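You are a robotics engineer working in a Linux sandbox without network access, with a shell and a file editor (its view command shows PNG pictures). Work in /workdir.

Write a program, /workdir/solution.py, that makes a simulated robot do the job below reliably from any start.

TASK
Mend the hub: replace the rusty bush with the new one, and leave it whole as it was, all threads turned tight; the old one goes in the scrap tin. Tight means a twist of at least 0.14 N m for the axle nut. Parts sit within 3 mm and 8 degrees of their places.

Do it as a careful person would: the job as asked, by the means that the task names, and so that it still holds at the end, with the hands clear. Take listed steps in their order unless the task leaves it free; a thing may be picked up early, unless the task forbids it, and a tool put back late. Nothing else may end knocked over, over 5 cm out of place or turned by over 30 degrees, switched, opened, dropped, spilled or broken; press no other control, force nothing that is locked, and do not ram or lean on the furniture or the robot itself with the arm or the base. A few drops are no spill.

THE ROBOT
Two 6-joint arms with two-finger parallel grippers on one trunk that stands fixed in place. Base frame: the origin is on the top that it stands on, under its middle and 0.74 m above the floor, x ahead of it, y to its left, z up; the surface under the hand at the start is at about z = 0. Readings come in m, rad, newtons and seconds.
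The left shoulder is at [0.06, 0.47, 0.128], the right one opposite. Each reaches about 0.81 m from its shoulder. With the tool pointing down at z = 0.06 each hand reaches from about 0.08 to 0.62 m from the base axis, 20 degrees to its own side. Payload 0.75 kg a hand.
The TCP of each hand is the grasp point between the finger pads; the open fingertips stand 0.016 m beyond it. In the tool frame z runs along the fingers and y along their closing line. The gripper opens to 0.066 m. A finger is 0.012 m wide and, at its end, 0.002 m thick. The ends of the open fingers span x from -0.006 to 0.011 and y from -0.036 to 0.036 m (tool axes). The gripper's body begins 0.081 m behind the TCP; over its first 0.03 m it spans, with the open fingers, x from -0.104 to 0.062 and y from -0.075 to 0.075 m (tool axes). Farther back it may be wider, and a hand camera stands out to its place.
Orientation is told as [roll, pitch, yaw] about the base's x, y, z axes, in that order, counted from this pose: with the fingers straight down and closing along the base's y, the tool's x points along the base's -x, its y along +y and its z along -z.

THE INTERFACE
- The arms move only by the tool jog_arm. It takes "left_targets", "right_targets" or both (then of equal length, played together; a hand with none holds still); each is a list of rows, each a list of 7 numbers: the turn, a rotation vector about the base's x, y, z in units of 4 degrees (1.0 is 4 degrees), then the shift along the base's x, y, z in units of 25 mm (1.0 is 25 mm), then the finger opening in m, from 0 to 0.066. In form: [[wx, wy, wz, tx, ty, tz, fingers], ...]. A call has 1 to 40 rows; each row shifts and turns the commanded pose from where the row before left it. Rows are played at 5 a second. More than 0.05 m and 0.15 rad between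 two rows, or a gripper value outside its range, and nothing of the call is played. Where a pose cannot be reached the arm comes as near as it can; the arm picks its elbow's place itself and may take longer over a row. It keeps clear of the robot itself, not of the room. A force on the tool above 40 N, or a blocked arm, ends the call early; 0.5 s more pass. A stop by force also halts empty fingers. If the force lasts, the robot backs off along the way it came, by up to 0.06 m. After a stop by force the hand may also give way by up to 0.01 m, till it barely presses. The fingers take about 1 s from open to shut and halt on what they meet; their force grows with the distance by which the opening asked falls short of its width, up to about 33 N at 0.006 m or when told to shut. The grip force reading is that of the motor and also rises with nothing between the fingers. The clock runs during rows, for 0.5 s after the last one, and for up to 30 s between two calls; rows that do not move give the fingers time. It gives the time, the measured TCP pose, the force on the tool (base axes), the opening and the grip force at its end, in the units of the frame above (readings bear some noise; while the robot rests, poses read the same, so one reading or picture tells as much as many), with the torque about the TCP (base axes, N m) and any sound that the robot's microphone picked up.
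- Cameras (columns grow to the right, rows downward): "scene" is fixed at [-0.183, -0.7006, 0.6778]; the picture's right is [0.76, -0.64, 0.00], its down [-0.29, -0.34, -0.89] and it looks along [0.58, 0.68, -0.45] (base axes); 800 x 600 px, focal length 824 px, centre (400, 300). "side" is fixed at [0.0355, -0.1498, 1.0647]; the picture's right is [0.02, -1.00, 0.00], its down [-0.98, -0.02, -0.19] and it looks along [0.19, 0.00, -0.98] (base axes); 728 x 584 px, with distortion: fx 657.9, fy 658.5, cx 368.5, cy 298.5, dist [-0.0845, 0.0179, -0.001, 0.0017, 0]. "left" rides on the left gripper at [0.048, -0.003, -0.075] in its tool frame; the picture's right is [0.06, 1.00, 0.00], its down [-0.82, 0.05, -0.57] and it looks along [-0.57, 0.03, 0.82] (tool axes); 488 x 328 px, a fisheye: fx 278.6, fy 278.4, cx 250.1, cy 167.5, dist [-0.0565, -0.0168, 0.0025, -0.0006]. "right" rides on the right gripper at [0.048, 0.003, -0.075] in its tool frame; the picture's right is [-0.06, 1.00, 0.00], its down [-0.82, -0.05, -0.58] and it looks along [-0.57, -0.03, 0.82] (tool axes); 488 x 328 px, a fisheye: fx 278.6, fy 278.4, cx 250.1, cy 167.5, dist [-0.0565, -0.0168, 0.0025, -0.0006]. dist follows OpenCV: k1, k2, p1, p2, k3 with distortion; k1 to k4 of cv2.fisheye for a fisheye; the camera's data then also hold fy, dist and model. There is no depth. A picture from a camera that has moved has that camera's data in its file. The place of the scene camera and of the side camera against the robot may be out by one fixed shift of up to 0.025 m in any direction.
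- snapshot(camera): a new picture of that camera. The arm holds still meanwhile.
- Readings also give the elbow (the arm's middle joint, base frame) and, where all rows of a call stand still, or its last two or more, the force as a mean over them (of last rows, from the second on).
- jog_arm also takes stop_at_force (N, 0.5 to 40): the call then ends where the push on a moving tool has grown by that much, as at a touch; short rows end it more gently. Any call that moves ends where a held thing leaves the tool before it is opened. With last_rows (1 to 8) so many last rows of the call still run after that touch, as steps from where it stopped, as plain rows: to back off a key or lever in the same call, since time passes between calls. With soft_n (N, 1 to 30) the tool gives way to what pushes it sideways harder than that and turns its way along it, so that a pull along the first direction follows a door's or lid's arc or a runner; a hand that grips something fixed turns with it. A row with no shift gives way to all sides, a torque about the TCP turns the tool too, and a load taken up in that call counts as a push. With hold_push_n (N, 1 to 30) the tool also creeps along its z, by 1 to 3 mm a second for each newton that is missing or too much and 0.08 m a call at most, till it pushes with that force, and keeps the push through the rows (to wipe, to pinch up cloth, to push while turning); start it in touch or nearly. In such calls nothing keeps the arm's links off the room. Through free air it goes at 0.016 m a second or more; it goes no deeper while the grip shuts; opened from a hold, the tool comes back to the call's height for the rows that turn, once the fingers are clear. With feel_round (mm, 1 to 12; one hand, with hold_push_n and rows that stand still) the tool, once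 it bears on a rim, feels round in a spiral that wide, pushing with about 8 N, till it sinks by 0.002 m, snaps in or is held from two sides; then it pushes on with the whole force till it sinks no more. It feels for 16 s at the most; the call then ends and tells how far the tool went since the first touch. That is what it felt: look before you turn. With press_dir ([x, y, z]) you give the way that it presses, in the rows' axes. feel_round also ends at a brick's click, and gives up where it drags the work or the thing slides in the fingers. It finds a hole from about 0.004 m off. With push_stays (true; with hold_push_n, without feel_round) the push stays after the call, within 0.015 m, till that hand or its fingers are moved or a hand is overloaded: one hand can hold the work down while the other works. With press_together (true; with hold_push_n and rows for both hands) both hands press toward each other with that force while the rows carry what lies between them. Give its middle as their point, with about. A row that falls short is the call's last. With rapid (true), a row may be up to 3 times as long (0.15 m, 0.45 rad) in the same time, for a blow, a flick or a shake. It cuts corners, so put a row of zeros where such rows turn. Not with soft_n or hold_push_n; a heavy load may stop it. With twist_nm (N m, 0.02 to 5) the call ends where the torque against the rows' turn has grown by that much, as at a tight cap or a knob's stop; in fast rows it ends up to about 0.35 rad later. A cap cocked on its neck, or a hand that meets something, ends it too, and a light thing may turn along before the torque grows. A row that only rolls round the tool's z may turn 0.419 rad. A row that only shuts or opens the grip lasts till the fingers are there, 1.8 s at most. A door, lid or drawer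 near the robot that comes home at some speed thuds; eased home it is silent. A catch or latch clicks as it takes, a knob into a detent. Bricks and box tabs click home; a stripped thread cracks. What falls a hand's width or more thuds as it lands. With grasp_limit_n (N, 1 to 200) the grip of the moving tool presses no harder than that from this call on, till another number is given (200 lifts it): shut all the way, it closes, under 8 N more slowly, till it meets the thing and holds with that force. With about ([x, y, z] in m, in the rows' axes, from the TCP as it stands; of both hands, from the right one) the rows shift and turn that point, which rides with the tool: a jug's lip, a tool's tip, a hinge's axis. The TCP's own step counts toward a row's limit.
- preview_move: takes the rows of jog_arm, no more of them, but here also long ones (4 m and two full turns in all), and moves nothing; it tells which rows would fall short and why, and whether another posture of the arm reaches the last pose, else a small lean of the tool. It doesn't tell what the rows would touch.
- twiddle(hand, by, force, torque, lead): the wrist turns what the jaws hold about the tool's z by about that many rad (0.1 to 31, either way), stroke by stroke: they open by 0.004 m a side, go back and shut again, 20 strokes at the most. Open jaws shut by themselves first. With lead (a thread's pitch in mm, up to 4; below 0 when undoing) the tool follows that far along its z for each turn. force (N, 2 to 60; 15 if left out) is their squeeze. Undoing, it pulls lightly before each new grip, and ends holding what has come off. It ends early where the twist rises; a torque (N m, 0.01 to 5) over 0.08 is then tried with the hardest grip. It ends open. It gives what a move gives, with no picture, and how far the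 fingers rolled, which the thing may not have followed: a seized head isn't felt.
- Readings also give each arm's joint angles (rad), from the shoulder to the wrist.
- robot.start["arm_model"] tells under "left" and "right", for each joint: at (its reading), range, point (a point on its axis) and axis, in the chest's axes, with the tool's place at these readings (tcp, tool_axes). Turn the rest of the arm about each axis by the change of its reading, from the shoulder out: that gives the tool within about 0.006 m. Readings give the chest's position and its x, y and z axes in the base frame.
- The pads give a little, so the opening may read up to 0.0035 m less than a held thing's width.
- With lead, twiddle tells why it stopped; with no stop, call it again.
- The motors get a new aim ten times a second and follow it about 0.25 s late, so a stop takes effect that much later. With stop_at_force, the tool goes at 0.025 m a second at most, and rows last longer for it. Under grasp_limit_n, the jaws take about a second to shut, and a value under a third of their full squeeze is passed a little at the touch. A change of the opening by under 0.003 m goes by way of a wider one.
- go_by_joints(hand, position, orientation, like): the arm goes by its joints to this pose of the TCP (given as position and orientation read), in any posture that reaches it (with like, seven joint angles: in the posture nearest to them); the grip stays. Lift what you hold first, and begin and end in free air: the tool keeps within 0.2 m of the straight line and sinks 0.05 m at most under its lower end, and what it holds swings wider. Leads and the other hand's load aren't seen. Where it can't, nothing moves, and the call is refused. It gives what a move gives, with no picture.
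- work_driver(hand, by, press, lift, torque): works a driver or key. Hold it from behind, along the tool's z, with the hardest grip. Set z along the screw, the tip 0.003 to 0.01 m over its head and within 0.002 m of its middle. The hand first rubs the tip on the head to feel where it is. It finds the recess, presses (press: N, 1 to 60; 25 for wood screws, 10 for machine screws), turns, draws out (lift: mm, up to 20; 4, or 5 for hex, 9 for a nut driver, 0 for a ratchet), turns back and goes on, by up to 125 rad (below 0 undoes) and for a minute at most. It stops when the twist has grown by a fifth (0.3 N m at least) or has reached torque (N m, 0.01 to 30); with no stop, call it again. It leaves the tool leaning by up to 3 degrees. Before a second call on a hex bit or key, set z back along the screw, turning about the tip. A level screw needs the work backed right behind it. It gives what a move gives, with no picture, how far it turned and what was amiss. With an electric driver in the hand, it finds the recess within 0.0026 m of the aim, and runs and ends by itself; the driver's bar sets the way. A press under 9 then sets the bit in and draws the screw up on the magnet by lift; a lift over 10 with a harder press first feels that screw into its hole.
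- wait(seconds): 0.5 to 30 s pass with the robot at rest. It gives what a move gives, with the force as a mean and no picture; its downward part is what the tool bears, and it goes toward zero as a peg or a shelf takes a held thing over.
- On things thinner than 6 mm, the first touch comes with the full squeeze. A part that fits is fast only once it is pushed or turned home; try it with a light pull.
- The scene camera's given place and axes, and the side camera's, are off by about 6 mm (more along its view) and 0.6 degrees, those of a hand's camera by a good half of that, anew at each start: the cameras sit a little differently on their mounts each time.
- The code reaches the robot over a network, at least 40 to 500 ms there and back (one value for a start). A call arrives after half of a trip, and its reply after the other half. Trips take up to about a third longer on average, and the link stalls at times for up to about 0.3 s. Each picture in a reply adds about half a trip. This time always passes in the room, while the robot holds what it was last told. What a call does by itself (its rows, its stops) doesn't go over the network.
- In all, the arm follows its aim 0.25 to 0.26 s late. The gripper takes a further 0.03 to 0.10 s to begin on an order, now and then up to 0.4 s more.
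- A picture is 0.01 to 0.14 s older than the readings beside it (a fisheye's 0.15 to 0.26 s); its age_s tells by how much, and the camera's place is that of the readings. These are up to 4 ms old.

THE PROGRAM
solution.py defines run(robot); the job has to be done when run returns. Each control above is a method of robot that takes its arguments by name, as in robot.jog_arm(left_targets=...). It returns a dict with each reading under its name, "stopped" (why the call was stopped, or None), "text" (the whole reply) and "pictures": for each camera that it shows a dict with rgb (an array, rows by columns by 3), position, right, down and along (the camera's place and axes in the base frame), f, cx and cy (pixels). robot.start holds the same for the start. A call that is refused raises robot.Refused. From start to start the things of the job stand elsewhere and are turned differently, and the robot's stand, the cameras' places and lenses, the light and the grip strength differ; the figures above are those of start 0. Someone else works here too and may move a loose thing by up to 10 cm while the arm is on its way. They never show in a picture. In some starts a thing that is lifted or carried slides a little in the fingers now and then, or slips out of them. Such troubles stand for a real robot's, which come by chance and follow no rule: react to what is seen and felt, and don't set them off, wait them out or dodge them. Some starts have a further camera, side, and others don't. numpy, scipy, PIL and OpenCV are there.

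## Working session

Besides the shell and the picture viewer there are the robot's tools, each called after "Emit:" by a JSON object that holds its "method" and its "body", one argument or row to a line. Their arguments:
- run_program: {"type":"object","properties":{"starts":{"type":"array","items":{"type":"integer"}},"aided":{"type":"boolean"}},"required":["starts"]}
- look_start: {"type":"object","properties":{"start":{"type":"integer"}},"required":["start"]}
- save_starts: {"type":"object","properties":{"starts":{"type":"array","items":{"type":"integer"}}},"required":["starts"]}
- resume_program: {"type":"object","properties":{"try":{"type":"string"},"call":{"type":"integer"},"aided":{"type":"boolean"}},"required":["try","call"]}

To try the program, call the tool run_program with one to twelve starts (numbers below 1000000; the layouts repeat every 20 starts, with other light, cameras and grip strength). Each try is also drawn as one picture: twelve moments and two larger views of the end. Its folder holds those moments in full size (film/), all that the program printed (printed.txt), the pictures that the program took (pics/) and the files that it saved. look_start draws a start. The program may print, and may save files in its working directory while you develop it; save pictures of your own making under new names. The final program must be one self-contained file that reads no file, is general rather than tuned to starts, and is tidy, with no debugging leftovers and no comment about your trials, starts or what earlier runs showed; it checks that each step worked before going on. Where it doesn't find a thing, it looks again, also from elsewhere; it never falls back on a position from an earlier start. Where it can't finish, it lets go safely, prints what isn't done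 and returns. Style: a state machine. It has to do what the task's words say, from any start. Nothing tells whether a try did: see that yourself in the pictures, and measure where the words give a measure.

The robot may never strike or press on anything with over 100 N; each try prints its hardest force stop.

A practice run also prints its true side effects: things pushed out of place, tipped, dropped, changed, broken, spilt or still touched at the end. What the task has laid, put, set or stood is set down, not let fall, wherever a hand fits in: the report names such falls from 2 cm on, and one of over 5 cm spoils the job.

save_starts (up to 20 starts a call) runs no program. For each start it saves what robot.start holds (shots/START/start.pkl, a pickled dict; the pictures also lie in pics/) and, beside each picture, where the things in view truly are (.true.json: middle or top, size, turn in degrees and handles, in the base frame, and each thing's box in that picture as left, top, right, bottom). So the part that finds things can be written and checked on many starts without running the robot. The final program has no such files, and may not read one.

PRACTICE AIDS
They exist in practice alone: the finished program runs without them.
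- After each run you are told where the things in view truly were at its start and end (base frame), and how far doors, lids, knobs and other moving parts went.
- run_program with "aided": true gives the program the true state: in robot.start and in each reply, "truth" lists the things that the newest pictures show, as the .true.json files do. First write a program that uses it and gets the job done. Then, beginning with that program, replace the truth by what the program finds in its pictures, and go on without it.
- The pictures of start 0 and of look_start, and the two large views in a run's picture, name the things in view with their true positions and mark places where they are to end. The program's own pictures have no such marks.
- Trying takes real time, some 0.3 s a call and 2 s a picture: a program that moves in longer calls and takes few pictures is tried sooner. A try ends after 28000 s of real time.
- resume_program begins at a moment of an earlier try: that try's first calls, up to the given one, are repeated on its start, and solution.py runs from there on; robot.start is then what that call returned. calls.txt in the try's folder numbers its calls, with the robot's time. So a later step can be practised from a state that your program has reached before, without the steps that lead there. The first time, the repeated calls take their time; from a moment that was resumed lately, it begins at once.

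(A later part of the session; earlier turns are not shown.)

```bash
cd /workdir; cat src/g_job.py src/dev.py; cat tl.py ed.py
```

```text
class Job(Hands):
    """The state machine. Each state does one step, checks it and names the next state.

    After a setback the hands are freed and the same state begins anew, from what is then found on the bench.
    """

    def __init__(self, robot):
        super().__init__(robot)
        self.wrench, self.setbacks = None, 0

    def survey(self):
        for arm in self.arms:
            arm.go_home()
        self.find_hub()
        for arm in (self.right, self.left):
            self.visit_hub(arm)
        self.wrench = self.nearest_arms(self.hub.p)[0]
        return 'find_loose_things'

    def find_hub(self):
        for y in (0, 0.15, -0.15):
            point = np.array([0.34, y, PLATE])
            fits, _ = self.sprocket.scan(self.look_at(self.right, point, 0.25), PLATE - self.sprocket.height, point, 0.16)
            if best(fits).share > SURE - 0.1:
                fit = self.sprocket.locate(self.look_at(self.right, best(fits).p, 0.19), best(fits), 0.02)
                note('hub', best(fits).share, fit.share, fit.p)
                if fit.share > SURE:
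                    self.hub = Fit(at_height(fit.p, PLATE), about_z(fit.yaw))
                    self.right.correct(fit, self.hub)
                    for part in (self.nut, self.spacer, self.sprocket):
                        part.pose, part.seated = self.seat(part), True
                    return
        raise Setback('the hub is nowhere to be seen')

    def find_loose_things(self):
        self.find_tin(self.left)
        self.find(self.bush)
        return 'take_off_nut'

    def sight_nut(self, view):
        """Note how high the nut sits on the axle and how it is turned, if the picture shows that well."""
        fit = self.nut.on_axle(view, self.hub.p)
        note('nut', round(fit.share, 2), np.round((fit.p - at_height(self.hub.p, 0.15)) * 1000, 1), round(fit.yaw / DEG))
        if fit.share > 0.45:
            self.nut.pose = Fit(at_height(self.hub.p, fit.p[2]), about_z(fit.yaw))

    def nut_height(self):
        return self.nut.pose.p[2] - self.nut.height - NUT_SEAT

    def wrench_pose(self, arm, roll):
        """A grip on the nut's flats with the last joint at most that far rolled, anticlockwise from above."""
        bearing = arm.kin.bearing(self.hub.p)
        yaw = bearing + roll - np.sign(roll) * self.nut.period / 2
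        yaw += wrap(self.nut.pose.yaw - yaw, self.nut.period)
        return arm.within_reach(Fit(self.nut.pose.p + UP * (TIP - self.nut.depth), tool_axes(yaw)), self.nut.stretch)

    def reach_for_nut(self, arm):
        self.sight_nut(self.visit_hub(arm))
        arm.fingers(0.036)
        self.travel(arm, arm.within_reach(self.wrench_pose(arm, 0.5).shifted(UP * 0.016)))
        self.sight_nut(self.sight_hub(arm, arm.look()))
        arm.move(self.wrench_pose(arm, 0.5), speed=0.006)

    def grip_nut(self, arm, roll):
        """With the fingers round the nut: open, roll back and shut on its flats."""
        arm.fingers(0.036)
        arm.roll(roll - np.sign(roll) * 0.2 - arm.rolled)
        self.sight_nut(self.sight_hub(arm, arm.look()))
        arm.settle(self.wrench_pose(arm, roll), 0.7 * MM, 4)
        note('grip', change(arm.tool, self.wrench_pose(arm, roll)))
        self.shut_on(arm, self.nut)

    def turn_nut(self, arm, angle, step=0.4, **options):
        """Turn the gripped nut anticlockwise from above; tells whether it went all the way."""
        before = arm.rolled
        done = arm.roll(angle, step, **options)
        turned = arm.rolled - before
        height = np.clip(self.nut.pose.p[2] + PITCH * turned / (2 * np.pi), NUT_SEAT + self.nut.height, self.nut.top + 0.001)
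        self.nut.pose = Fit(at_height(self.hub.p, height), self.nut.pose.spun(turned).R)
        return done

    def unscrew_nut(self, arm):
        self.reach_for_nut(arm)
        for stroke in range(16):
            self.grip_nut(arm, -ROLL)
            self.turn_nut(arm, ROLL - arm.rolled)
            if self.nut.pose.p[2] > self.nut.top + 0.0002 or stroke > 8:
                self.grip_nut(arm, 0.5)
                if self.lift(arm, self.nut):
                    return
        raise Setback('the nut does not come off')

    def take_off(self, arm, part):
        """Get the part off the hub and onto the bench."""
        if not part.seated:
            self.find(part)
        if part.pose.p[2] > HUB_TOP:
            self.choose_spot(arm, part)
            if part is self.nut and part.seated:
                self.unscrew_nut(arm)
            else:
                self.take(part, [arm])
            self.park(arm)

    def take_off_nut(self):
        self.take_off(self.wrench, self.nut)
        return 'take_off_spacer'

    def take_off_spacer(self):
        self.take_off(self.wrench, self.spacer)
        return 'take_off_sprocket'

    def take_off_sprocket(self):
        self.take_off(self.right, self.sprocket)
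        return 'find_rusty_bush'

    def find_rusty_bush(self):
        view = self.visit_hub(self.left)
        shares = [rust(view, self.bush_seat(k)) for k in range(4)]
        note('rust', np.round(shares, 2))
        if max(shares) < sorted(shares)[-2] + 0.1:
            raise Setback('no bush shows as rusty')
        self.socket = int(np.argmax(shares))
        self.rusty.pose, self.rusty.seated = self.seat(self.rusty), True
        return 'scrap_rusty_bush'

    def in_tin(self, part):
        x, y, _ = np.abs(self.tin.inverse().place(at_height(part.middle(part.pose), TIN_TOP)))
        return x < 0.05 and y < 0.037

    def scrap_rusty_bush(self):
        arm, rusty = self.left, self.rusty
        if not rusty.seated:
            self.find(rusty)
        self.find_tin(arm)
        if not self.in_tin(rusty):
            rusty.spot = at_height(self.tin.p, BOARD)
            self.take(rusty, [arm])
            for _ in range(4):
                self.find_tin(arm)
                rusty.spot = at_height(self.tin.p, BOARD)
                view = self.hover(arm, rusty.spot, 0.055)
                share = tin_scores(view, redness(view), grid(self.tin.p, 0.008, 0.004), self.tin.yaw, 0.3).max()
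                note('tin under', round(share, 2))
                if share > SURE:
                    break
            self.set_down(arm, rusty.spot)
            self.find_tin(arm)
            if not self.in_tin(rusty):
                raise Setback('the rusty bush is not in the tin')
        return 'fit_new_bush'

    def fit(self, part):
        """Get the part from the bench onto its seat."""
        if not part.seated:
            self.find(part)
        if part.seated:
            return
        arms = [self.right] if part is self.sprocket else self.nearest_arms(self.seat(part).p)
        arm = self.take(part, arms, for_hub=True)
        self.insert(arm)
        view = self.look_at_hub(arm)
        if part is not self.sprocket:
            self.sight_hub(arm, view, close=False)
        if not self.shows_seated(part, view):
            part.seated = False
            raise Setback(f'the {part.name} does not show on its seat')

    def fit_new_bush(self):
        self.fit(self.bush)
        return 'fit_sprocket'

    def fit_sprocket(self):
        self.fit(self.sprocket)
        return 'fit_spacer'

    def fit_spacer(self):
        self.fit(self.spacer)
        return 'fit_nut'

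    def fit_nut(self):
        self.fit(self.nut)
        return 'run_nut_down'

    def run_nut_down(self):
        arm = self.wrench
        self.reach_for_nut(arm)
        for _ in range(14):
            self.grip_nut(arm, ROLL)
            if not self.turn_nut(arm, -ROLL - arm.rolled, 0.3, twist_nm=0.12):
                if self.nut_height() < 0.003:
                    return 'tighten_nut'
                self.grip_nut(arm, -ROLL)
                self.turn_nut(arm, ROLL - arm.rolled)
        raise Setback('the nut does not run down')

    def tighten_nut(self):
        """Turn in small steps till the twist is well over what is asked, or the flats begin to prise the fingers open."""
        arm = self.wrench
        if apart(arm.tool.p, self.hub.p) > 0.01 or arm.tool.p[2] > self.nut.top + 0.012:
            self.reach_for_nut(arm)
        self.grip_nut(arm, 1.5)
        gap, twists = arm.gap, []
        while len(twists) < 40 and arm.gap < gap + 0.0014 and sum(twists[-3:]) < 3 * 0.24:
            self.turn_nut(arm, -0.04)
            twists.append(arm.twist)
        note('twists', np.round(twists, 2))
        arm.fingers(0.036)
        arm.rise(0.025)
        self.sight_nut(self.visit_hub(arm))
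        if np.mean(twists[-4:]) < 0.18 or self.nut_height() > 0.003:
            raise Setback('the nut is not tight')
        return 'withdraw'

    def withdraw(self):
        for arm in self.arms:
            self.send_home(arm)
        return 'done'

    def free_hands(self):
        """Put down what a hand still holds, note where a part was lost, and lift the open fingers clear."""
        for arm in self.arms:
            part = arm.part
            if part and arm.holds(part):
                arm.rise(0.01)
                if self.setbacks > 1:
                    self.choose_spot(arm, part)
                self.set_down(arm, part.spot)
            elif part:
                part.pose = part.standing(at_height(arm.tool.p, BOARD / 2), (arm.tool @ arm.hold).yaw)
                part.seated, arm.part = False, None
            if arm.opening < 0.03:
                arm.fingers(arm.gap + 0.016)
            if arm.tool.p[2] < 0.2:
                arm.rise(0.025)

    def work(self, state='survey'):
        troubled = False
        while state != 'done' and self.setbacks <= 6:
            try:
                if troubled:
                    self.free_hands()
                troubled = False
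                checkpoint(self, state)
                state, self.setbacks = getattr(self, state)(), 0
            except Setback as setback:
                say(f'{state}: {setback}')
                self.setbacks, troubled = self.setbacks + 1, True
        if state != 'done':
            self.give_up(state)

    def give_up(self, state):
        print(f'The hub is not mended: the step "{state.replace("_", " ")}" and those after it are not done.')
        for step in (self.free_hands, self.withdraw):
            try:
                step()
            except Setback as setback:
                print(setback)


def run(robot):
    Job(robot).work()


import pickle, os
np.set_printoptions(precision=4, suppress=True, linewidth=200)
RESUME = None
_look = Arm.look
_n = [0]
def _dev_look(self):
    v = _look(self)
    d = {k: x for k, x in v.__dict__.items() if k in ('focal', 'middle', 'dist', 'p', 'R')}
    d['clear'] = np.packbits(v.clear)
    pr = lambda f: f and (f.p, f.R)
    pickle.dump(dict(view=d, arm=self.name, tool=pr(self.tool), hold=pr(self.hold) if self.part else None, part=getattr(self.part, 'name', None), q=self.q, state={k: x for k, x in self.rig.state.items() if k not in ('pictures', 'text', 'arm_model')}, shift=self.shift, offsets=self.offsets, mount=pr(self.mount),
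                     hub=pr(_job[0].hub), socket=_job[0].socket, poses={p.name: pr(p.pose) for p in _job[0].parts}), open(f'snap{_n[0]:03d}.pkl', 'wb'))
    cv2.imwrite(f'snap{_n[0]:03d}.png', v.rgb[..., ::-1]); v.number = _n[0]; _n[0] += 1
    return v
Arm.look = _dev_look
_call = Rig.call
_c = [0]
_job = [None]
def angles(R): return np.round(np.degrees(Rotation.from_matrix(R @ FINGERS_DOWN).as_euler('xyz')), 1)
def change(a, b): return f'{np.round((a.p - b.p) * 1000, 1)} {np.round(turn_vector(a.R @ b.R.T) / DEG, 1)}'
def _dev_call(self, control, **a):
    r = _call(self, control, **a); _c[0] += 1
    h = a.get('hand') or a.get('camera') or ('left' if 'left_targets' in a else 'right')
    if h not in ('left', 'right'): h = 'left'
    s = self.state; arm = getattr(self, h)
    extra = {k: v for k, v in r.items() if not k.startswith(('left', 'right', 'chest', 'stops so')) and k not in ('stopped', 'text', 'time', 'pictures', 'truth', 'taken')}
    with open('trace.txt', 'a') as f:
        if control == 'snapshot': print(_c[0], f'snap{_n[0]}', h[0], file=f)
        else: print(_c[0], f"{s['time']:.0f}", h[0], np.round(arm.tool.p * 1000, 1), angles(arm.tool.R), 'F', np.round(s[h + '_contact_force']).astype(int), 'Tz', s[h + '_torque'][2], 'gap', round(s[h + '_finger_gap'] * 1000, 1),
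              {k: v for k, v in a.items() if 'targets' not in k and k not in ('hand', 'camera', 'position', 'orientation')} or '', (r.get('stopped') or '')[:90], extra or '', 'OUT OF REACH ' + r['text'][-300:] if 'out of reach' in r['text'] else '', file=f)
    return r
Rig.call = _dev_call
_follow = Arm.follow
def _dev_follow(self, path, free=True):
    d = dict(call=_c[0] + 1, arm=self.name, before=self.q, path=np.array(path), bias=self.bias.copy(), free=free, part=getattr(self.part, 'name', None), goal=self.pose(path[-1]).p)
    r = _follow(self, path, free)
    d.update(after=self.q, p=self.tool.p, F=self.value('contact_force'), T=self.value('torque'), done=r)
    with open('moves.pkl', 'ab') as f: pickle.dump(d, f)
    return r
Arm.follow = _dev_follow
def note(*a):
    with open('trace.txt', 'a') as f: print('   #', *a, file=f)
def say(*a):
    print(f'[{_c[0]}]', *a); note(*a)
_init = Job.__init__
def _dev_init(self, robot):
    _init(self, robot); _job[0] = self
Job.__init__ = _dev_init
def _pack(job):
    pr = lambda f: f and (f.p, f.R)
    plain = lambda o: {k: (('fit', pr(v)) if isinstance(v, Fit) else ('part', job.parts.index(v)) if isinstance(v, Part) else ('arm', v.name) if isinstance(v, Arm) else ('raw', v))
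                       for k, v in o.__dict__.items() if not isinstance(v, (Rig, Kinematics, Shape, tuple))}
    return dict(job=plain(job), parts=[{k: v for k, v in plain(p).items() if k in ('pose', 'seated', 'spot')} for p in job.parts], arms=[plain(a) for a in job.arms], start=job.rig._start, c=_c[0], n=_n[0])
def _unpack(job, d):
    def put(o, items):
        for k, (kind, v) in items.items():
            setattr(o, k, Fit(*v) if kind == 'fit' else job.parts[v] if kind == 'part' else getattr(job, v) if kind == 'arm' else v)
    put(job, d['job'])
    for o, items in zip(job.parts + job.arms, d['parts'] + d['arms']): put(o, items)
    _c[0], _n[0] = d['c'], d['n']
def checkpoint(job, state):
    _job[0] = job
    note('=====', state, 'at call', _c[0])
    d = _pack(job); d['state'] = state
    pickle.dump(d, open(f'ck{_c[0]:04d}_{state}.pkl', 'wb'))
def run(robot):
    if RESUME:
        import glob
        d = pickle.load(open(glob.glob(f'/workdir/runs/{RESUME[0]}*/ck{RESUME[1]:04d}_*.pkl')[0], 'rb'))
        class Proxy:
            start = d['start']
            def __getattr__(self, k): return getattr(robot, k)
        job = Job(Proxy()); job.rig._start = d['start']; _unpack(job, d)
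        job.rig.state.update(robot.start)
        for a in job.arms: a.update()
        _job[0] = job
        if 'experiment' in globals(): return experiment(job)
        return job.work(RESUME[2] if len(RESUME) > 2 else d['state'])
    job = Job(robot); job.rig._start = dict(robot.start); _job[0] = job
    job.rig._start['pictures'] = {k: v for k, v in robot.start['pictures'].items() if k in ('left', 'right')}
    note('mount', job.left.mount.share, job.right.mount.share)
    if 'experiment' in globals(): return experiment(job)
    job.work()
import pickle, numpy as np, cv2, sys, glob, os, time
np.set_printoptions(precision=4, suppress=True, linewidth=200)
src=''.join(open('/workdir/src/'+f).read() for f in sorted(os.listdir('/workdir/src')) if f.endswith('.py') and f!='dev.py')
exec(compile(src,'solution','exec'),globals())
from mont import mont
def note(*a): print('   #',*a)
def change(a, b): return f'{np.round((a.p - b.p) * 1000, 1)} {np.round(turn_vector(a.R @ b.R.T) / DEG, 1)}'
def rundir(run):
    return sorted(glob.glob(f'/workdir/runs/{run}' if 'start' in run else f'/workdir/runs/{run}*'))[0] if not run.startswith('/') else run
def load(run,n):
    f=f'{rundir(run)}/snap{n:03d}'
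    d=pickle.load(open(f+'.pkl','rb'))
    v=View.__new__(View); v.__dict__.update(d['view'])
    if not hasattr(v,'rgb'):
        v.rgb=cv2.imread(f+'.png')[...,::-1].copy(); v.clear=np.unpackbits(v.clear).reshape(v.rgb.shape[:2])>0
    v.image=v.rgb.astype(np.float32); v.meta=d
    v.truth={t['name']:t for t in d['state'].get('truth',[])}
    return v
def moves(run):
    out=[]
    with open(rundir(run)+'/moves.pkl','rb') as f:
        while True:
            try: out.append(pickle.load(f))
            except EOFError: return out
def canvas(v,k=4):
    return cv2.resize(v.rgb[...,::-1],None,fx=k,fy=k,interpolation=cv2.INTER_CUBIC)
def dots(im,v,P,col=(0,255,0),k=4,r=1):
    for u in v.project(np.asarray(P)):
        cv2.circle(im,(int(round(((u[0]+.5)*k-.5)*16)),int(round(((u[1]+.5)*k-.5)*16))),int(r*16),col,-1,cv2.LINE_AA,4)
def draw(im,v,shape,f,col=(0,255,0),k=4,r=1):
    use=shape.visible((v.p-f.p)@f.R)
    dots(im,v,shape.P[use]@f.R.T+f.p,col,k,r)
def crop(im,v,p,half,k=4):
    u=((v.project(np.asarray(p))+.5)*k).astype(int); h=half*k
    pad=cv2.copyMakeBorder(im,h,h,h,h,cv2.BORDER_CONSTANT); u=np.clip(u,0,[im.shape[1],im.shape[0]])
    return pad[u[1]:u[1]+2*h,u[0]:u[0]+2*h].copy()
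def label(im,t):
    cv2.putText(im,str(t),(3,14),0,.45,(0,0,0),3); cv2.putText(im,str(t),(3,14),0,.45,(255,255,255),1); return im
def loadjob(run, call=None):
    dev=open('/workdir/src/dev.py').read(); exec(dev[dev.index('def _unpack'):dev.index('def checkpoint')],globals()); globals().update(_c=[0],_n=[0])
    d=pickle.load(open(sorted(glob.glob(f'{rundir(run)}/ck{"" if call is None else "%04d"%call}*.pkl'))[-1],'rb'))
    class P: start=d['start']
    job=Job(P()); _unpack(job,d); return job
def sub(f,a,b,n=1):
    f='/workdir/src/'+f
    s=open(f).read(); assert s.count(a)==n,(f,a,s.count(a)); open(f,'w').write(s.replace(a,b))
def between(f,a,b,new):
    f='/workdir/src/'+f
    s=open(f).read(); assert s.count(a)==1,(f,a,s.count(a)); i=s.index(a); j=s.index(b,i+1) if b else len(s); open(f,'w').write(s[:i]+new+s[j:])
```

```bash
cd /workdir; cat runs/029_start14/printed.txt; grep -n '#' runs/029_start14/trace.txt | grep -v '# hub\|# grip\|# nut ' | head -150
```

```text
[87] take_off_nut: the axle nut slipped out
[127] take_off_nut: the axle nut found no footing
[354] fit_sprocket: the sprocket slipped out
[372] fit_sprocket: the sprocket does not sit well in the fingers
[380] fit_sprocket: the sprocket slipped out
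[398] fit_sprocket: the sprocket is no longer where it was
[418] fit_sprocket: the sprocket is no longer where it was
[438] fit_sprocket: the sprocket is no longer where it was
[450] fit_sprocket: the sprocket is no longer where it was
The hub is not mended: the step "fit sprocket" and those after it are not done.
1:   # mount 0.9519230769230769 0.9711538461538461
2:   # ===== survey at call 0
17:   # ===== find_loose_things at call 11
22:   # tin [0.3929 0.2191 0.04  ] 90
25:   # scan [0.22 0.1  0.01] [(array([0.268, 0.092, 0.034]), 0.9), (array([0.255, 0.106, 0.037]), 0.11), (array([ 0.309, -0.024,  0.031]), 0.25), (array([0.349, 0.179, 0.032]), 0.1), (array([0.263, 0.112, 0.019]), 0.39), (array([0.248, 0.096, 0.019]), 0.39), (array([0.275, 0.102, 0.019]), 0.37), (array([0.258, 0.083, 0.019]), 0.27)]
28:   # recognise new bush 1.0 [-3.9 -2.9 -1.4] [-0.1 -0.1 -0. ]
29:   # ===== take_off_nut at call 19
33:   # spot axle nut [ 0.2468 -0.3109  0.006 ]
127:   # take_off_nut: the axle nut slipped out
130:   # ===== take_off_nut at call 89
133:   # recognise axle nut 0.37 [-5.8 -4.9  6. ] [  0.    0.  -29.7]
139:   # spot axle nut [ 0.2828 -0.3769  0.006 ]
176:   # in hand axle nut 0.83 [-0.9 -0.6  2.2] [-0.1 -0.8 -0.5]
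179:   # in hand axle nut 0.81 [ 0.6  0.2 -0.9] [0.2 0.5 0.2]
184:   # lowered [-2.5  0.8 26.9] [ 1.4 -0.1  0.7]
185:   # take_off_nut: the axle nut found no footing
189:   # in hand axle nut 0.91 [ 0.1 -0.1 -0.2] [0.1 0.4 0.2]
190:   # spot axle nut [ 0.2438 -0.3079  0.006 ]
193:   # in hand axle nut 0.85 [-0.  0. -0.] [ 0.3  0.8 -0.2]
212:   # lowered [-0.8  0.4  2.3] [ 0.9 -0.2  0.7]
216:   # ===== take_off_nut at call 153
219:   # recognise axle nut 1.0 [ 1.1 -0.8 -2.7] [-0.1 -0.   0.7]
220:   # ===== take_off_spacer at call 155
223:   # spot spacer [ 0.1538 -0.2479  0.006 ]
237:   # in hand spacer 0.71 [ 0.4  0.9 -1.9] [-0.3 -0.4  0. ]
240:   # in hand spacer 0.79 [-0.4 -0.5 -1.4] [-0.4 -0.3  0. ]
250:   # lowered [-1.1 -0.6 17.9] [0.8 0.2 0.9]
254:   # recognise spacer 0.45 [-3.9 -9.3  1.2] [ 0.  -0.1 -0. ]
257:   # recognise spacer 0.87 [  1.4  -0.  -19. ] [-0.1  0.1 -0. ]
258:   # ===== take_off_sprocket at call 184
261:   # spot sprocket None
264:   # spot sprocket None
267:   # spot sprocket [ 0.3698 -0.3919  0.006 ]
282:   # in hand sprocket 0.91 [-0.4 -0.7 -0.1] [0.  0.2 0.1]
285:   # in hand sprocket 0.31 [ 5.   0.6 -4.1] [2.1 1.2 1.6]
301:   # lowered [-2.  -0.3 -2.1] [ 0.1 -0.7 -0.2]
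305:   # recognise sprocket 0.88 [ 0.2 -0.1 -0.1] [-0.6  0.   0.1]
306:   # ===== find_rusty_bush at call 222
311:   # rust [ 0.17 -0.07 -0.05 -0.06]
312:   # ===== scrap_rusty_bush at call 225
315:   # tin [0.3918 0.2194 0.04  ] 90
328:   # in hand rusty bush 0.72 [ 0.9 -2.  -3. ] [0.6 0.3 0. ]
331:   # in hand rusty bush 0.8 [-1.2  0.7  1.9] [1.8 4.9 0.4]
332:   # tin [0.3923 0.2175 0.04  ] 82
335:   # in hand rusty bush 0.9 [ 1.7 -1.1 -1.8] [-2.7 -5.1 -0.2]
336:   # tin under 1.0
339:   # in hand rusty bush 0.83 [ 0.4 -0.5 -1.2] [0.2 1.2 0. ]
350:   # lowered [ 3.4 -4.   1.7] [-0.8 -1.   0. ]
355:   # tin [0.3911 0.2184 0.04  ] 90
356:   # ===== fit_new_bush at call 257
359:   # recognise new bush 1.0 [0.4 0.3 1.6] [0.1 0.  0. ]
363:   # recognise new bush 1.0 [-0.8  0.3  0.5] [ 0.2  0.  -0. ]
369:   # in hand new bush 1.0 [ 0.1 -0.   0.2] [ 0.5 -0.4 -0. ]
372:   # in hand new bush 0.73 [ 0.1 -0.2 -0.2] [0.2 0.3 0. ]
377:   # in hand new bush 0.68 [ 0.  -0.1  0.1] [-0.   0.4 -0. ]
388:   # lowered [ 0.  -0.  11.1] [-0.4 -0.2 -0. ]
391:   # in hand new bush 0.72 [-0.   0.1 -0.1] [-0.1  0.2  0. ]
396:   # in hand new bush 0.72 [ 0.   0.  -0.1] [0.1 0.1 0. ]
407:   # lowered [-0.2 -1.7 13.5] [-0.9 -0.1  0. ]
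410:   # in hand new bush 0.69 [-0.   0.   0.1] [ 0.2  0.1 -0. ]
415:   # in hand new bush 0.69 [-0.  -0.   0.1] [0.1 0.1 0. ]
420:   # in hand new bush 0.73 [ 0.   0.  -0.1] [0.2 0.1 0. ]
431:   # lowered [ 0.7 -1.8 13.6] [-0.8 -0.5 -0.1]
434:   # in hand new bush 0.77 [ 0.  -0.1  0.2] [ 0.1  0.1 -0. ]
439:   # in hand new bush 0.72 [-0.  0. -0.] [0.1 0.1 0. ]
454:   # lowered [-2.  -1.4 -2.5] [-0.5 -0.2 -0.1]
456:   # in hand new bush 0.75 [-0.  -0.1  0.1] [ 0.6 -0.2  0. ]
458:   # seen height -1.7
464:   # seated new bush 0.83 [ 0.9 -1.9 -4.4] [ 0.2  0.1 -0. ] [ 0.1 -0.1 -0. ]
465:   # ===== fit_sprocket at call 335
469:   # recognise sprocket 0.84 [ 1.4 -1.   1.7] [-0.9  0.1  0. ]
476:   # recognise sprocket 0.89 [-2.3  2.  -4.4] [-0.8  0.1  0.1]
479:   # recognise sprocket 0.88 [-0.1  0.3  0.2] [-0.8  0.   0. ]
488:   # in hand sprocket 0.84 [-0.5 -0.1 -0.4] [-0.8  0.2  0.4]
490:   # fit_sprocket: the sprocket slipped out
493:   # ===== fit_sprocket at call 356
496:   # recognise sprocket 0.84 [-12.1 -18.9  11.8] [ 9.  -3.9 -2.8]
503:   # recognise sprocket 0.86 [-2.8 -2.  -1.4] [ 8.5 -5.1  0.2]
511:   # in hand sprocket 0.29 [-0.5 -1.3  3. ] [-0.7 -1.7  2.7]
514:   # in hand sprocket 0.3 [ 0.9  2.1 -0.2] [0.5 2.  5.2]
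515:   # fit_sprocket: the sprocket does not sit well in the fingers
519:   # in hand sprocket 0.35 [-0.3 -1.3 -2.2] [-2.8 -0.9  1.8]
520:   # spot sprocket None
523:   # in hand sprocket 0.38 [-0.6 -2.5 -2.5] [-0.5 -2.6  0.1]
524:   # spot sprocket None
527:   # in hand sprocket 0.3 [-2.8 -1.1 -5.9] [ 0.4 -2.2 -1.3]
528:   # spot sprocket None
530:   # fit_sprocket: the sprocket slipped out
532:   # ===== fit_sprocket at call 381
535:   # recognise sprocket 0.35 [  7.2 -12.3  -2.2] [ 0.1 -6.2  0.9]
538:   # scan [ 0.19 -0.03  0.01] [(array([ 0.202, -0.039,  0.029]), 0.4), (array([ 0.326, -0.074,  0.058]), 0.36), (array([ 0.084, -0.114,  0.052]), 0.28)]
541:   # scan [ 0.18 -0.14  0.01] [(array([ 0.212, -0.037,  0.029]), 0.36), (array([ 0.128, -0.168,  0.036]), 0.22), (array([ 0.298, -0.317,  0.041]), 0.28)]
544:   # scan [ 0.36 -0.14  0.01] [(array([ 0.532, -0.074,  0.044]), 0.33), (array([ 0.322, -0.055,  0.015]), 0.47), (array([ 0.376, -0.319,  0.039]), 0.27)]
547:   # scan [0.18 0.   0.01] [(array([ 0.197, -0.042,  0.033]), 0.92), (array([ 0.323, -0.071,  0.053]), 0.39), (array([ 0.352, -0.162,  0.028]), 0.27)]
550:   # recognise sprocket 0.94 [ 0.7 -0.4  0.1] [-0.2 -0.4 -0. ]
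557:   # recognise sprocket 0.21 [  1.5   1.7 -14.7] [ 0.7 -0.5  6. ]
558:   # fit_sprocket: the sprocket is no longer where it was
560:   # ===== fit_sprocket at call 399
563:   # recognise sprocket 0.33 [-0.8  3.6 -6.7] [ 0.9 -7.8  4.1]
566:   # scan [ 0.2  -0.04  0.01] [(array([ 0.204, -0.039,  0.025]), 0.37), (array([ 0.335, -0.066,  0.043]), 0.36), (array([0.125, 0.071, 0.041]), 0.28)]
569:   # scan [ 0.18 -0.14  0.01] [(array([ 0.206, -0.043,  0.034]), 0.35), (array([ 0.118, -0.178,  0.061]), 0.16), (array([0.139, 0.007, 0.024]), 0.37)]
572:   # scan [ 0.36 -0.14  0.01] [(array([ 0.321, -0.057,  0.043]), 0.37), (array([ 0.513, -0.155,  0.048]), 0.33), (array([ 0.375, -0.316,  0.042]), 0.35)]
575:   # scan [ 0.18 -0.28  0.01] [(array([ 0.132, -0.182,  0.029]), 0.31), (array([ 0.292, -0.357,  0.031]), 0.22), (array([ 0.179, -0.109,  0.004]), 0.37)]
578:   # scan [0.18 0.   0.01] [(array([ 0.198, -0.042,  0.033]), 0.9), (array([0.121, 0.063, 0.042]), 0.29), (array([ 0.336, -0.073,  0.042]), 0.34)]
581:   # recognise sprocket 0.92 [ 0.3 -0.5  0.5] [-0.5 -0.9 -0.2]
588:   # recognise sprocket 0.25 [  2.    1.2 -14.9] [-0.2 -0.8  6.2]
589:   # fit_sprocket: the sprocket is no longer where it was
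591:   # ===== fit_sprocket at call 419
594:   # recognise sprocket 0.33 [-0.8  4.2 -8.1] [ 1.1 -6.7  5.2]
597:   # scan [ 0.2  -0.04  0.01] [(array([ 0.201, -0.04 ,  0.029]), 0.37), (array([ 0.342, -0.065,  0.034]), 0.43), (array([0.126, 0.07 , 0.045]), 0.3)]
600:   # scan [ 0.18 -0.14  0.01] [(array([ 0.206, -0.047,  0.038]), 0.35), (array([ 0.118, -0.176,  0.059]), 0.23), (array([ 0.265, -0.094,  0.022]), 0.41)]
603:   # scan [ 0.36 -0.14  0.01] [(array([ 0.32 , -0.063,  0.054]), 0.45), (array([ 0.519, -0.149,  0.035]), 0.41), (array([0.523, 0.024, 0.03 ]), 0.35)]
606:   # scan [ 0.18 -0.28  0.01] [(array([ 0.132, -0.18 ,  0.031]), 0.29), (array([ 0.179, -0.114,  0.01 ]), 0.37), (array([ 0.263, -0.238,  0.053]), 0.24)]
609:   # scan [0.18 0.   0.01] [(array([ 0.197, -0.042,  0.033]), 0.91), (array([0.12 , 0.064, 0.035]), 0.25), (array([ 0.346, -0.161,  0.023]), 0.36)]
612:   # recognise sprocket 0.94 [ 0.9 -0.   0.2] [-0.1 -0.4  0. ]
619:   # recognise sprocket 0.22 [  1.7   0.7 -14.9] [ 0.4 -1.3  6. ]
620:   # fit_sprocket: the sprocket is no longer where it was
622:   # ===== fit_sprocket at call 439
625:   # recognise sprocket 0.3 [-0.8  3.8 -8.3] [-1.8 -7.2  5. ]
628:   # scan [ 0.2  -0.04  0.01] [(array([ 0.199, -0.042,  0.032]), 0.64), (array([ 0.338, -0.066,  0.038]), 0.33), (array([0.126, 0.073, 0.04 ]), 0.29)]
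631:   # recognise sprocket 0.94 [-1.3 -0.6  1.1] [-0.2 -1.6 -1. ]
638:   # recognise sprocket 0.19 [  0.7   1.2 -16.3] [ 2.2 -3.4  4.2]
639:   # fit_sprocket: the sprocket is no longer where it was
```

View /workdir/runs/029_start14/film.png

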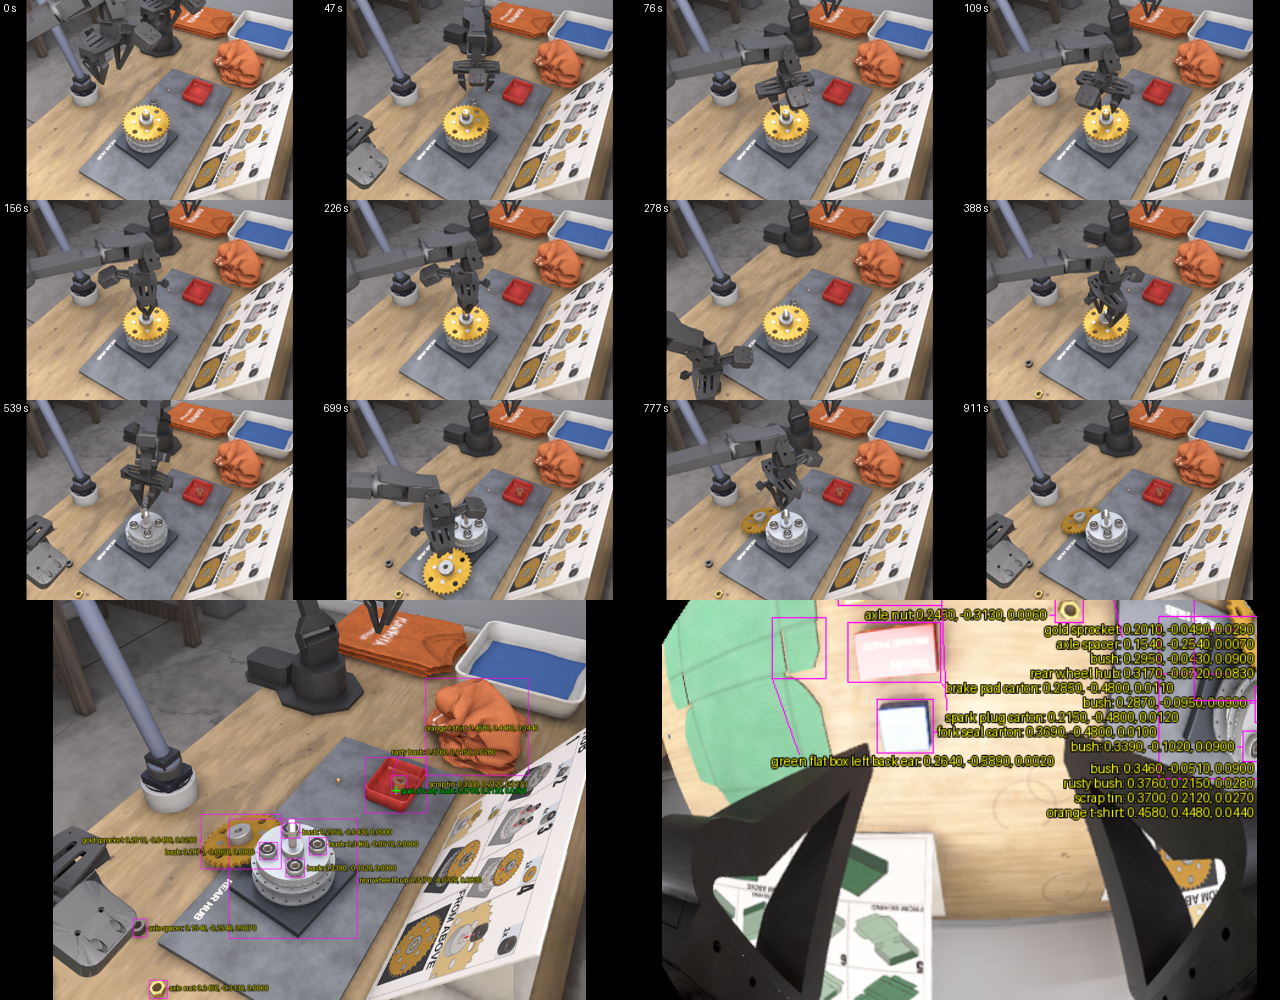

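```bash
cd /workdir; sed -n '112,135p;166,216p' runs/029_start14/trace.txt | cut -c1-190
```

```text
77 162 r [316.3 -64.6 164.5] [  0.   -0.2 -84.9] F [4 4 2] Tz 0.02 gap 36.2    
   # grip [ 0.4  0.3 -0.2] [-0.2 -0.1 -0. ]
78 164 r [315.8 -64.4 164.3] [ -0.1  -0.  -84.9] F [3 5 2] Tz -0.01 gap 18.0    
79 167 r [317.1 -65.  165.2] [   0.     0.2 -145.1] F [-1 -3  0] Tz -0.05 gap 18.0    
80 168 r [317.  -65.1 165.3] [   0.1    0.2 -144.6] F [ 0 -1  0] Tz -0.03 gap 36.2    
81 170 r [316.  -65.5 165.2] [ 0.   0.1 76.1] F [ 0  0 -1] Tz -0.01 gap 36.2    
82 snap18 r
   # hub 0.94 140 [-0.3 -1.9 -0.2] [0.4 0.2 0. ]
   # nut 0.83 [-0.1  0.2  6.4] 33
83 174 r [315.6 -65.3 162.1] [-0.1  0.2 33.1] F [ 0  0 -2] Tz -0.01 gap 36.2    
84 176 r [316.  -64.8 164.6] [-0.1  0.2 33.1] F [4 6 1] Tz -0.01 gap 36.2    
   # grip [0.2 0.1 0.2] [-0.1  0.1 -0.3]
85 177 r [314.4 -64.9 164.8] [-0.1  0.4 33.3] F [3 6 3] Tz -0.01 gap 17.7    
86 179 r [313.6 -65.6 167.7] [-0.3  0.8 33.3] F [ -5  -9 -14] Tz -0.02 gap 17.8    
87 181 r [314.5 -64.5 178.7] [-0.2  0.6 33.3] F [1 2 2] Tz 0.01 gap 0.0  stopped in row 6 (right hand): the held thing left the tool; the commanded pose is now the {'stopped in row 6 (right 
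   # take_off_nut: the axle nut slipped out
88 182 r [314.6 -64.6 178.5] [-0.3  0.6 33.3] F [ 0 -1  1] Tz 0.02 gap 15.9    
89 184 r [315.  -64.1 210.3] [ 0.3 -0.4 33.6] F [4 7 3] Tz 0.0 gap 15.9    
   # ===== take_off_nut at call 89
90 189 r [ 293.  -104.6  145.2] [ 0.5 -5.9 58.3] F [-1 -1 -2] Tz -0.04 gap 15.9    
91 snap19 r
   # recognise axle nut 0.37 [-5.8 -4.9  6. ] [  0.    0.  -29.7]
92 193 r [313.3 -78.3 192.4] [ 0.2 -0.9 57.7] F [6 7 4] Tz 0.01 gap 15.9    
93 snap20 r
   # nut 0.81 [-0.3  0.1  7. ] 34
114 233 r [317.4 -65.1 159.7] [ 0.9 -0.5 34.1] F [7 9 2] Tz 0.03 gap 36.2    
115 235 r [316.3 -66.3 162.5] [ 0.6 -0.1 34.4] F [1 1 0] Tz 0.02 gap 36.2    
116 236 r [316.7 -64.4 160.1] [ 0.9 -0.6 34.3] F [ 7 11  2] Tz -0.02 gap 36.2    
117 238 r [315.2 -65.  166.4] [ 0.4 -0.1 34.4] F [ 0 -1 -1] Tz -0.01 gap 36.2    
   # grip [-0.6 -0.2  1.4] [ 0.4  0.2 -0.1]
118 240 r [315.  -64.7 166.5] [ 0.3 -0.2 34.5] F [1 0 0] Tz 0.01 gap 17.9    
119 242 r [314.3 -64.  172.9] [ 0.6 -0.  34.5] F [ 0  0 -2] Tz 0.02 gap 17.9    
120 244 r [315.4 -63.5 179.8] [ 0.5 -0.4 34.6] F [ 6 10  3] Tz 0.01 gap 17.9    
121 snap26 r
   # in hand axle nut 0.83 [-0.9 -0.6  2.2] [-0.1 -0.8 -0.5]
122 251 r [ 281.3 -377.    49.1] [ 1.4  0.4 20.4] F [2 1 0] Tz 0.02 gap 17.9    
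123 snap27 r
   # in hand axle nut 0.81 [ 0.6  0.2 -0.9] [0.2 0.5 0.2]
124 253 r [ 280.1 -377.7   48.1] [ 1.   0.5 20.3] F [ 1 -1 -5] Tz 0.04 gap 17.9    
125 255 r [ 281.3 -377.3   48.2] [ 1.1  0.1 20.6] F [-1  1 -2] Tz 0.04 gap 17.9    
126 256 r [ 281.1 -377.    47. ] [ 1.1 -0.1 20.8] F [ 3  2 -2] Tz 0.03 gap 17.9    
127 258 r [ 280.2 -376.2   52.1] [ 1.8 -0.6 20.9] F [ 0  1 -2] Tz 0.03 gap 17.9    
   # lowered [-2.5  0.8 26.9] [ 1.4 -0.1  0.7]
   # take_off_nut: the axle nut found no footing
128 260 r [ 279.1 -376.6   65.5] [ 2.1 -1.  21.1] F [-2 -1 -1] Tz -0.02 gap 17.9    
129 264 r [ 253.  -312.4  264.9] [ 0.5 -0.4 40.1] F [2 2 3] Tz -0.02 gap 17.9    
130 snap28 r
   # in hand axle nut 0.91 [ 0.1 -0.1 -0.2] [0.1 0.4 0.2]
   # spot axle nut [ 0.2438 -0.3079  0.006 ]
131 269 r [ 241.8 -309.9   49. ] [ 0.4 -0.2 40. ] F [ 1 -1 -3] Tz -0.06 gap 17.9    
132 snap29 r
   # in hand axle nut 0.85 [-0.  0. -0.] [ 0.3  0.8 -0.2]
133 271 r [ 243.4 -308.7   49.1] [-0.4 -0.7 40.4] F [1 0 1] Tz -0.03 gap 17.9    
134 273 r [ 241.6 -309.2   46.2] [-0.2 -0.5 41. ] F [ 2  2 -3] Tz 0.06 gap 17.9    
135 275 r [ 242.7 -308.7   45.5] [-0.3 -0.7 40.6] F [ 1  1 -2] Tz -0.04 gap 17.9    
136 277 r [ 242.4 -308.    43.8] [-0.1 -0.6 40.7] F [ 2  1 -2] Tz 0.04 gap 17.9    
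137 278 r [ 241.5 -308.9   41.2] [-0.1 -0.5 40.8] F [ 1  2 -4] Tz 0.05 gap 17.9    
138 280 r [ 242.4 -308.8   40.3] [-0.3 -0.6 40.7] F [ 2  1 -2] Tz -0.05 gap 17.9    
139 282 r [ 242.6 -307.8   38.3] [-0.1 -0.6 41. ] F [ 5  5 -2] Tz -0.01 gap 17.9    
140 283 r [ 241.5 -310.3   35.9] [-0.4 -0.4 40.4] F [ 2  1 -5] Tz -0.03 gap 17.9    
141 285 r [ 242.  -308.8   35.2] [-0.2 -0.6 41.1] F [-2 -1 -2] Tz 0.05 gap 17.9    
142 287 r [ 243.6 -308.1   34. ] [-0.4 -1.  40.6] F [ 2  1 -1] Tz -0.03 gap 17.9    
143 288 r [ 242.9 -307.8   32. ] [-0.1 -0.8 40.5] F [ 2  3 -1] Tz 0.06 gap 17.9    
144 290 r [ 243.7 -307.7   31.4] [-0.2 -0.9 40.7] F [ 3  2 -2] Tz -0.04 gap 17.9    
145 292 r [ 242.1 -310.    27.6] [-0.4 -0.5 40.4] F [ 0 -1 -2] Tz -0.05 gap 17.9    
146 294 r [ 242.5 -308.8   27.1] [-0.2 -0.8 41. ] F [ 2  1 -2] Tz 0.03 gap 17.9    
147 295 r [ 243.3 -308.1   26.1] [-0.2 -1.  41. ] F [ 2  2 -1] Tz 0.04 gap 17.9    
148 297 r [ 242.4 -308.6   24. ] [-0.3 -0.7 40.4] F [ 3  2 -3] Tz -0.06 gap 17.9    
149 299 r [ 243.  -307.8   24.1] [-0.2 -1.  40.5] F [0 1 3] Tz -0.05 gap 18.1    
150 301 r [ 242.7 -307.5   27.7] [ 0.1 -1.4 40.9] F [ 2  2 -1] Tz -0.04 gap 18.1    
   # lowered [-0.8  0.4  2.3] [ 0.9 -0.2  0.7]
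151 302 r [ 242.5 -308.1   27.6] [ 0.  -1.2 41. ] F [ 1  1 -1] Tz -0.02 gap 35.0    
152 304 r [ 242.5 -307.5   50. ] [ 0.4 -1.6 41.7] F [3 4 0] Tz 0.05 gap 35.0    
153 306 r [ 242.8 -307.1   77.5] [ 0.8 -1.9 42.1] F [3 3 1] Tz 0.05 gap 35.0    
   # ===== take_off_nut at call 153
```

```bash
cd /workdir; sed -n '226,305p' runs/029_start14/trace.txt | cut -c1-190
```

```text
   # hub 0.96 148 [0.3 0.1 0.8] [ 0.  -0.3 -0.2]
160 319 r [312.  -78.5 183.4] [ 0.2  0.1 57.7] F [1 3 0] Tz 0.02 gap 42.0    
161 321 r [318.2 -61.2 161.5] [ 0.  -0.2 59.6] F [3 5 3] Tz 0.01 gap 42.0    
162 snap33 r
   # hub 0.94 141 [-0.6  0.2 -0.6] [-0.   0.1  0.1]
163 324 r [317.1 -63.3 144.7] [-0.  -0.  59.8] F [-3 -6 -4] Tz 0.01 gap 42.0    
164 325 r [317.8 -62.4 144.8] [-0.  -0.3 59.8] F [-2 -4 -2] Tz 0.02 gap 42.0    
165 327 r [316.8 -61.7 144.9] [ 0.2 -0.4 59.7] F [-3 -5  1] Tz 0.02 gap 21.1    
166 329 r [317.5 -61.4 151.6] [ 0.3 -0.3 59.6] F [2 5 2] Tz 0.02 gap 21.1    
167 331 r [317.9 -60.5 179.4] [ 0.3 -0.2 59.6] F [ 4  6 -1] Tz 0.04 gap 21.1    
168 snap34 r
   # in hand spacer 0.71 [ 0.4  0.9 -1.9] [-0.3 -0.4  0. ]
169 338 r [ 154.5 -248.4   52.6] [ 1.  -0.3 70. ] F [1 2 0] Tz -0.07 gap 21.1    
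170 snap35 r
   # in hand spacer 0.79 [-0.4 -0.5 -1.4] [-0.4 -0.3  0. ]
171 340 r [ 154.5 -246.    52.1] [ 1.4 -0.7 70.4] F [ 1  5 -3] Tz 0.04 gap 21.1    
172 342 r [ 153.9 -246.9   50.4] [ 1.4 -0.5 70.6] F [ 0  2 -3] Tz 0.01 gap 21.1    
173 344 r [ 154.3 -247.3   48.6] [ 1.3 -0.5 70.1] F [ 2  4 -3] Tz 0.03 gap 21.1    
174 345 r [ 153.5 -247.9   47.1] [ 1.5 -0.6 70.3] F [-1 -1 -3] Tz 0.01 gap 21.1    
175 347 r [ 155.  -246.8   45.9] [ 1.2 -0.8 70.2] F [-1 -1 -1] Tz -0.06 gap 21.1    
176 349 r [ 155.  -246.3   45.2] [ 1.2 -1.  70.5] F [ 1  1 -2] Tz 0.06 gap 21.1    
177 351 r [ 154.6 -246.8   42.9] [ 1.3 -0.8 70.3] F [ 2  4 -2] Tz 0.08 gap 21.1    
178 352 r [ 154.7 -246.6   42.1] [ 1.3 -0.9 70.4] F [-1 -1 -1] Tz 0.04 gap 21.1    
179 354 r [ 154.1 -245.9   47.2] [ 1.6 -1.5 70.8] F [0 4 2] Tz 0.01 gap 21.1    
   # lowered [-1.1 -0.6 17.9] [0.8 0.2 0.9]
180 355 r [ 154.4 -246.3   47. ] [ 1.6 -1.5 71. ] F [2 3 1] Tz 0.06 gap 37.9    
181 357 r [ 153.8 -247.2   68.8] [ 1.9 -1.9 71.2] F [-1 -2  0] Tz 0.03 gap 37.9    
182 snap36 r
   # recognise spacer 0.45 [-3.9 -9.3  1.2] [ 0.  -0.1 -0. ]
183 359 r [ 155.6 -253.5   92.1] [ 0.  -0.4 67.6] F [-1 -4 -1] Tz -0.01 gap 37.9    
184 snap37 r
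   # recognise spacer 0.87 [  1.4  -0.  -19. ] [-0.1  0.1 -0. ]
   # ===== take_off_sprocket at call 184
185 364 r [ 233.8 -329.2  251.5] [-0.1 10.  40. ] F [-3 -1 -4] Tz 0.0 gap 37.9    
186 snap38 r
   # spot sprocket None
187 367 r [ 169.  -234.5  243.8] [ 0.4 -0.4 65.8] F [ 0 -1  1] Tz -0.03 gap 37.9    
188 snap39 r
   # spot sprocket None
189 372 r [ 265.9 -425.9  256. ] [-0.2 19.6 12.9] F [-3  0  0] Tz 0.0 gap 37.9    
190 snap40 r
   # spot sprocket [ 0.3698 -0.3919  0.006 ]
191 378 r [310.  -78.5 183. ] [ 0.   0.6 57.8] F [-2 -2 -3] Tz -0.05 gap 37.9    
192 snap41 r
   # hub 0.91 150 [ 0.8 -0.3  0.7] [ 0.1 -0.   0.1]
193 380 r [310.  -77.7 182.4] [-0.2  0.5 57.8] F [ 0 -1 -1] Tz 0.01 gap 61.6    
194 382 r [315.8 -61.6 146.5] [ 0.   0.1 59.8] F [1 2 1] Tz -0.01 gap 61.6    
195 snap42 r
   # hub 0.91 141 [-0.9  0.2 -1.2] [-0.  -0.2 -0.1]
196 384 r [317.3 -62.  127.4] [ 0.  -0.1 59.9] F [5 8 2] Tz 0.02 gap 61.6    
197 386 r [316.7 -63.  127.4] [ 0.1  0.2 59.9] F [-2 -3 -3] Tz 0.0 gap 61.6    
198 388 r [316.6 -62.7 129.8] [ 0.1  0.3 59.9] F [0 0 1] Tz -0.02 gap 61.6    
199 390 r [317.  -62.5 128.6] [ 0.1  0.1 59.9] F [ 4  4 -1] Tz 0.01 gap 41.1    
200 392 r [317.  -62.7 133. ] [ 0.   0.3 59.9] F [ 3  4 -3] Tz 0.03 gap 41.1    
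201 396 r [316.9 -61.9 202. ] [ 0.1  0.6 59.8] F [-2 -5 -7] Tz -0.04 gap 41.1    
202 snap43 r
   # in hand sprocket 0.91 [-0.4 -0.7 -0.1] [0.  0.2 0.1]
203 403 r [ 370.3 -390.3   74.1] [ 0.   0.2 10.3] F [ 1  0 -3] Tz 0.04 gap 41.1    
204 snap44 r
   # in hand sprocket 0.31 [ 5.   0.6 -4.1] [2.1 1.2 1.6]
205 405 r [ 372.7 -390.9   72.5] [-0.2 -0.1 10. ] F [ 3  0 -4] Tz -0.01 gap 41.1    
206 407 r [ 370.5 -391.6   69.7] [-0.2  0.1 10.2] F [ 1 -1 -4] Tz -0.02 gap 41.1    
207 408 r [ 372.5 -391.5   68.2] [-0.2 -0.3 10.1] F [ 2  0 -5] Tz -0.03 gap 41.1    
208 410 r [ 372.8 -391.    67.1] [-0.  -0.3 10.1] F [ 1  0 -3] Tz 0.03 gap 41.1    
209 412 r [ 369.4 -392.4   62.7] [-0.2  0.3 10.4] F [-5 -1 -5] Tz -0.02 gap 41.1    
210 414 r [ 370.8 -391.9   60.4] [-0.2  0.2 10.2] F [-1 -1 -5] Tz -0.03 gap 41.1    
211 415 r [ 372.1 -391.2   59.5] [-0.1 -0.  10.3] F [ 1  0 -2] Tz -0.04 gap 41.1    
212 417 r [ 371.6 -391.4   57.7] [-0.1 -0.1 10.2] F [-4  0 -3] Tz 0.03 gap 41.1    
213 419 r [ 372.4 -391.2   55.6] [-0.1 -0.1 10.2] F [ 2  0 -2] Tz -0.04 gap 41.1    
214 420 r [ 371.7 -391.4   53.8] [-0.1 -0.1 10.1] F [ 0  0 -3] Tz -0.02 gap 41.1    
215 422 r [ 372.2 -391.1   50.6] [-0.1 -0.  10.2] F [-1 -1 -3] Tz -0.03 gap 41.1    
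216 424 r [ 371.6 -391.3   49.3] [-0.1 -0.1 10.1] F [-1 -1 -3] Tz -0.01 gap 41.1    
217 426 r [ 372.7 -391.1   47.9] [-0.2 -0.3  9.9] F [0 0 0] Tz -0.08 gap 41.1    
218 427 r [ 373.  -391.1   47.7] [-0.2 -0.6 10. ] F [1 0 4] Tz -0.1 gap 41.1    
219 429 r [ 371.3 -391.5   48.5] [-0.2 -0.7  9.8] F [ 7  1 -4] Tz -0.02 gap 41.1    
   # lowered [-2.  -0.3 -2.1] [ 0.1 -0.7 -0.2]
220 430 r [ 369.9 -391.9   48.6] [-0.2 -0.3 10.2] F [ 4  1 -2] Tz -0.03 gap 58.4    
221 432 r [ 368.4 -392.6   74.9] [-0.3 -0.6 10.1] F [0 0 0] Tz -0.04 gap 58.4    
222 snap45 r
   # recognise sprocket 0.88 [ 0.2 -0.1 -0.1] [-0.6  0.   0.1]
```

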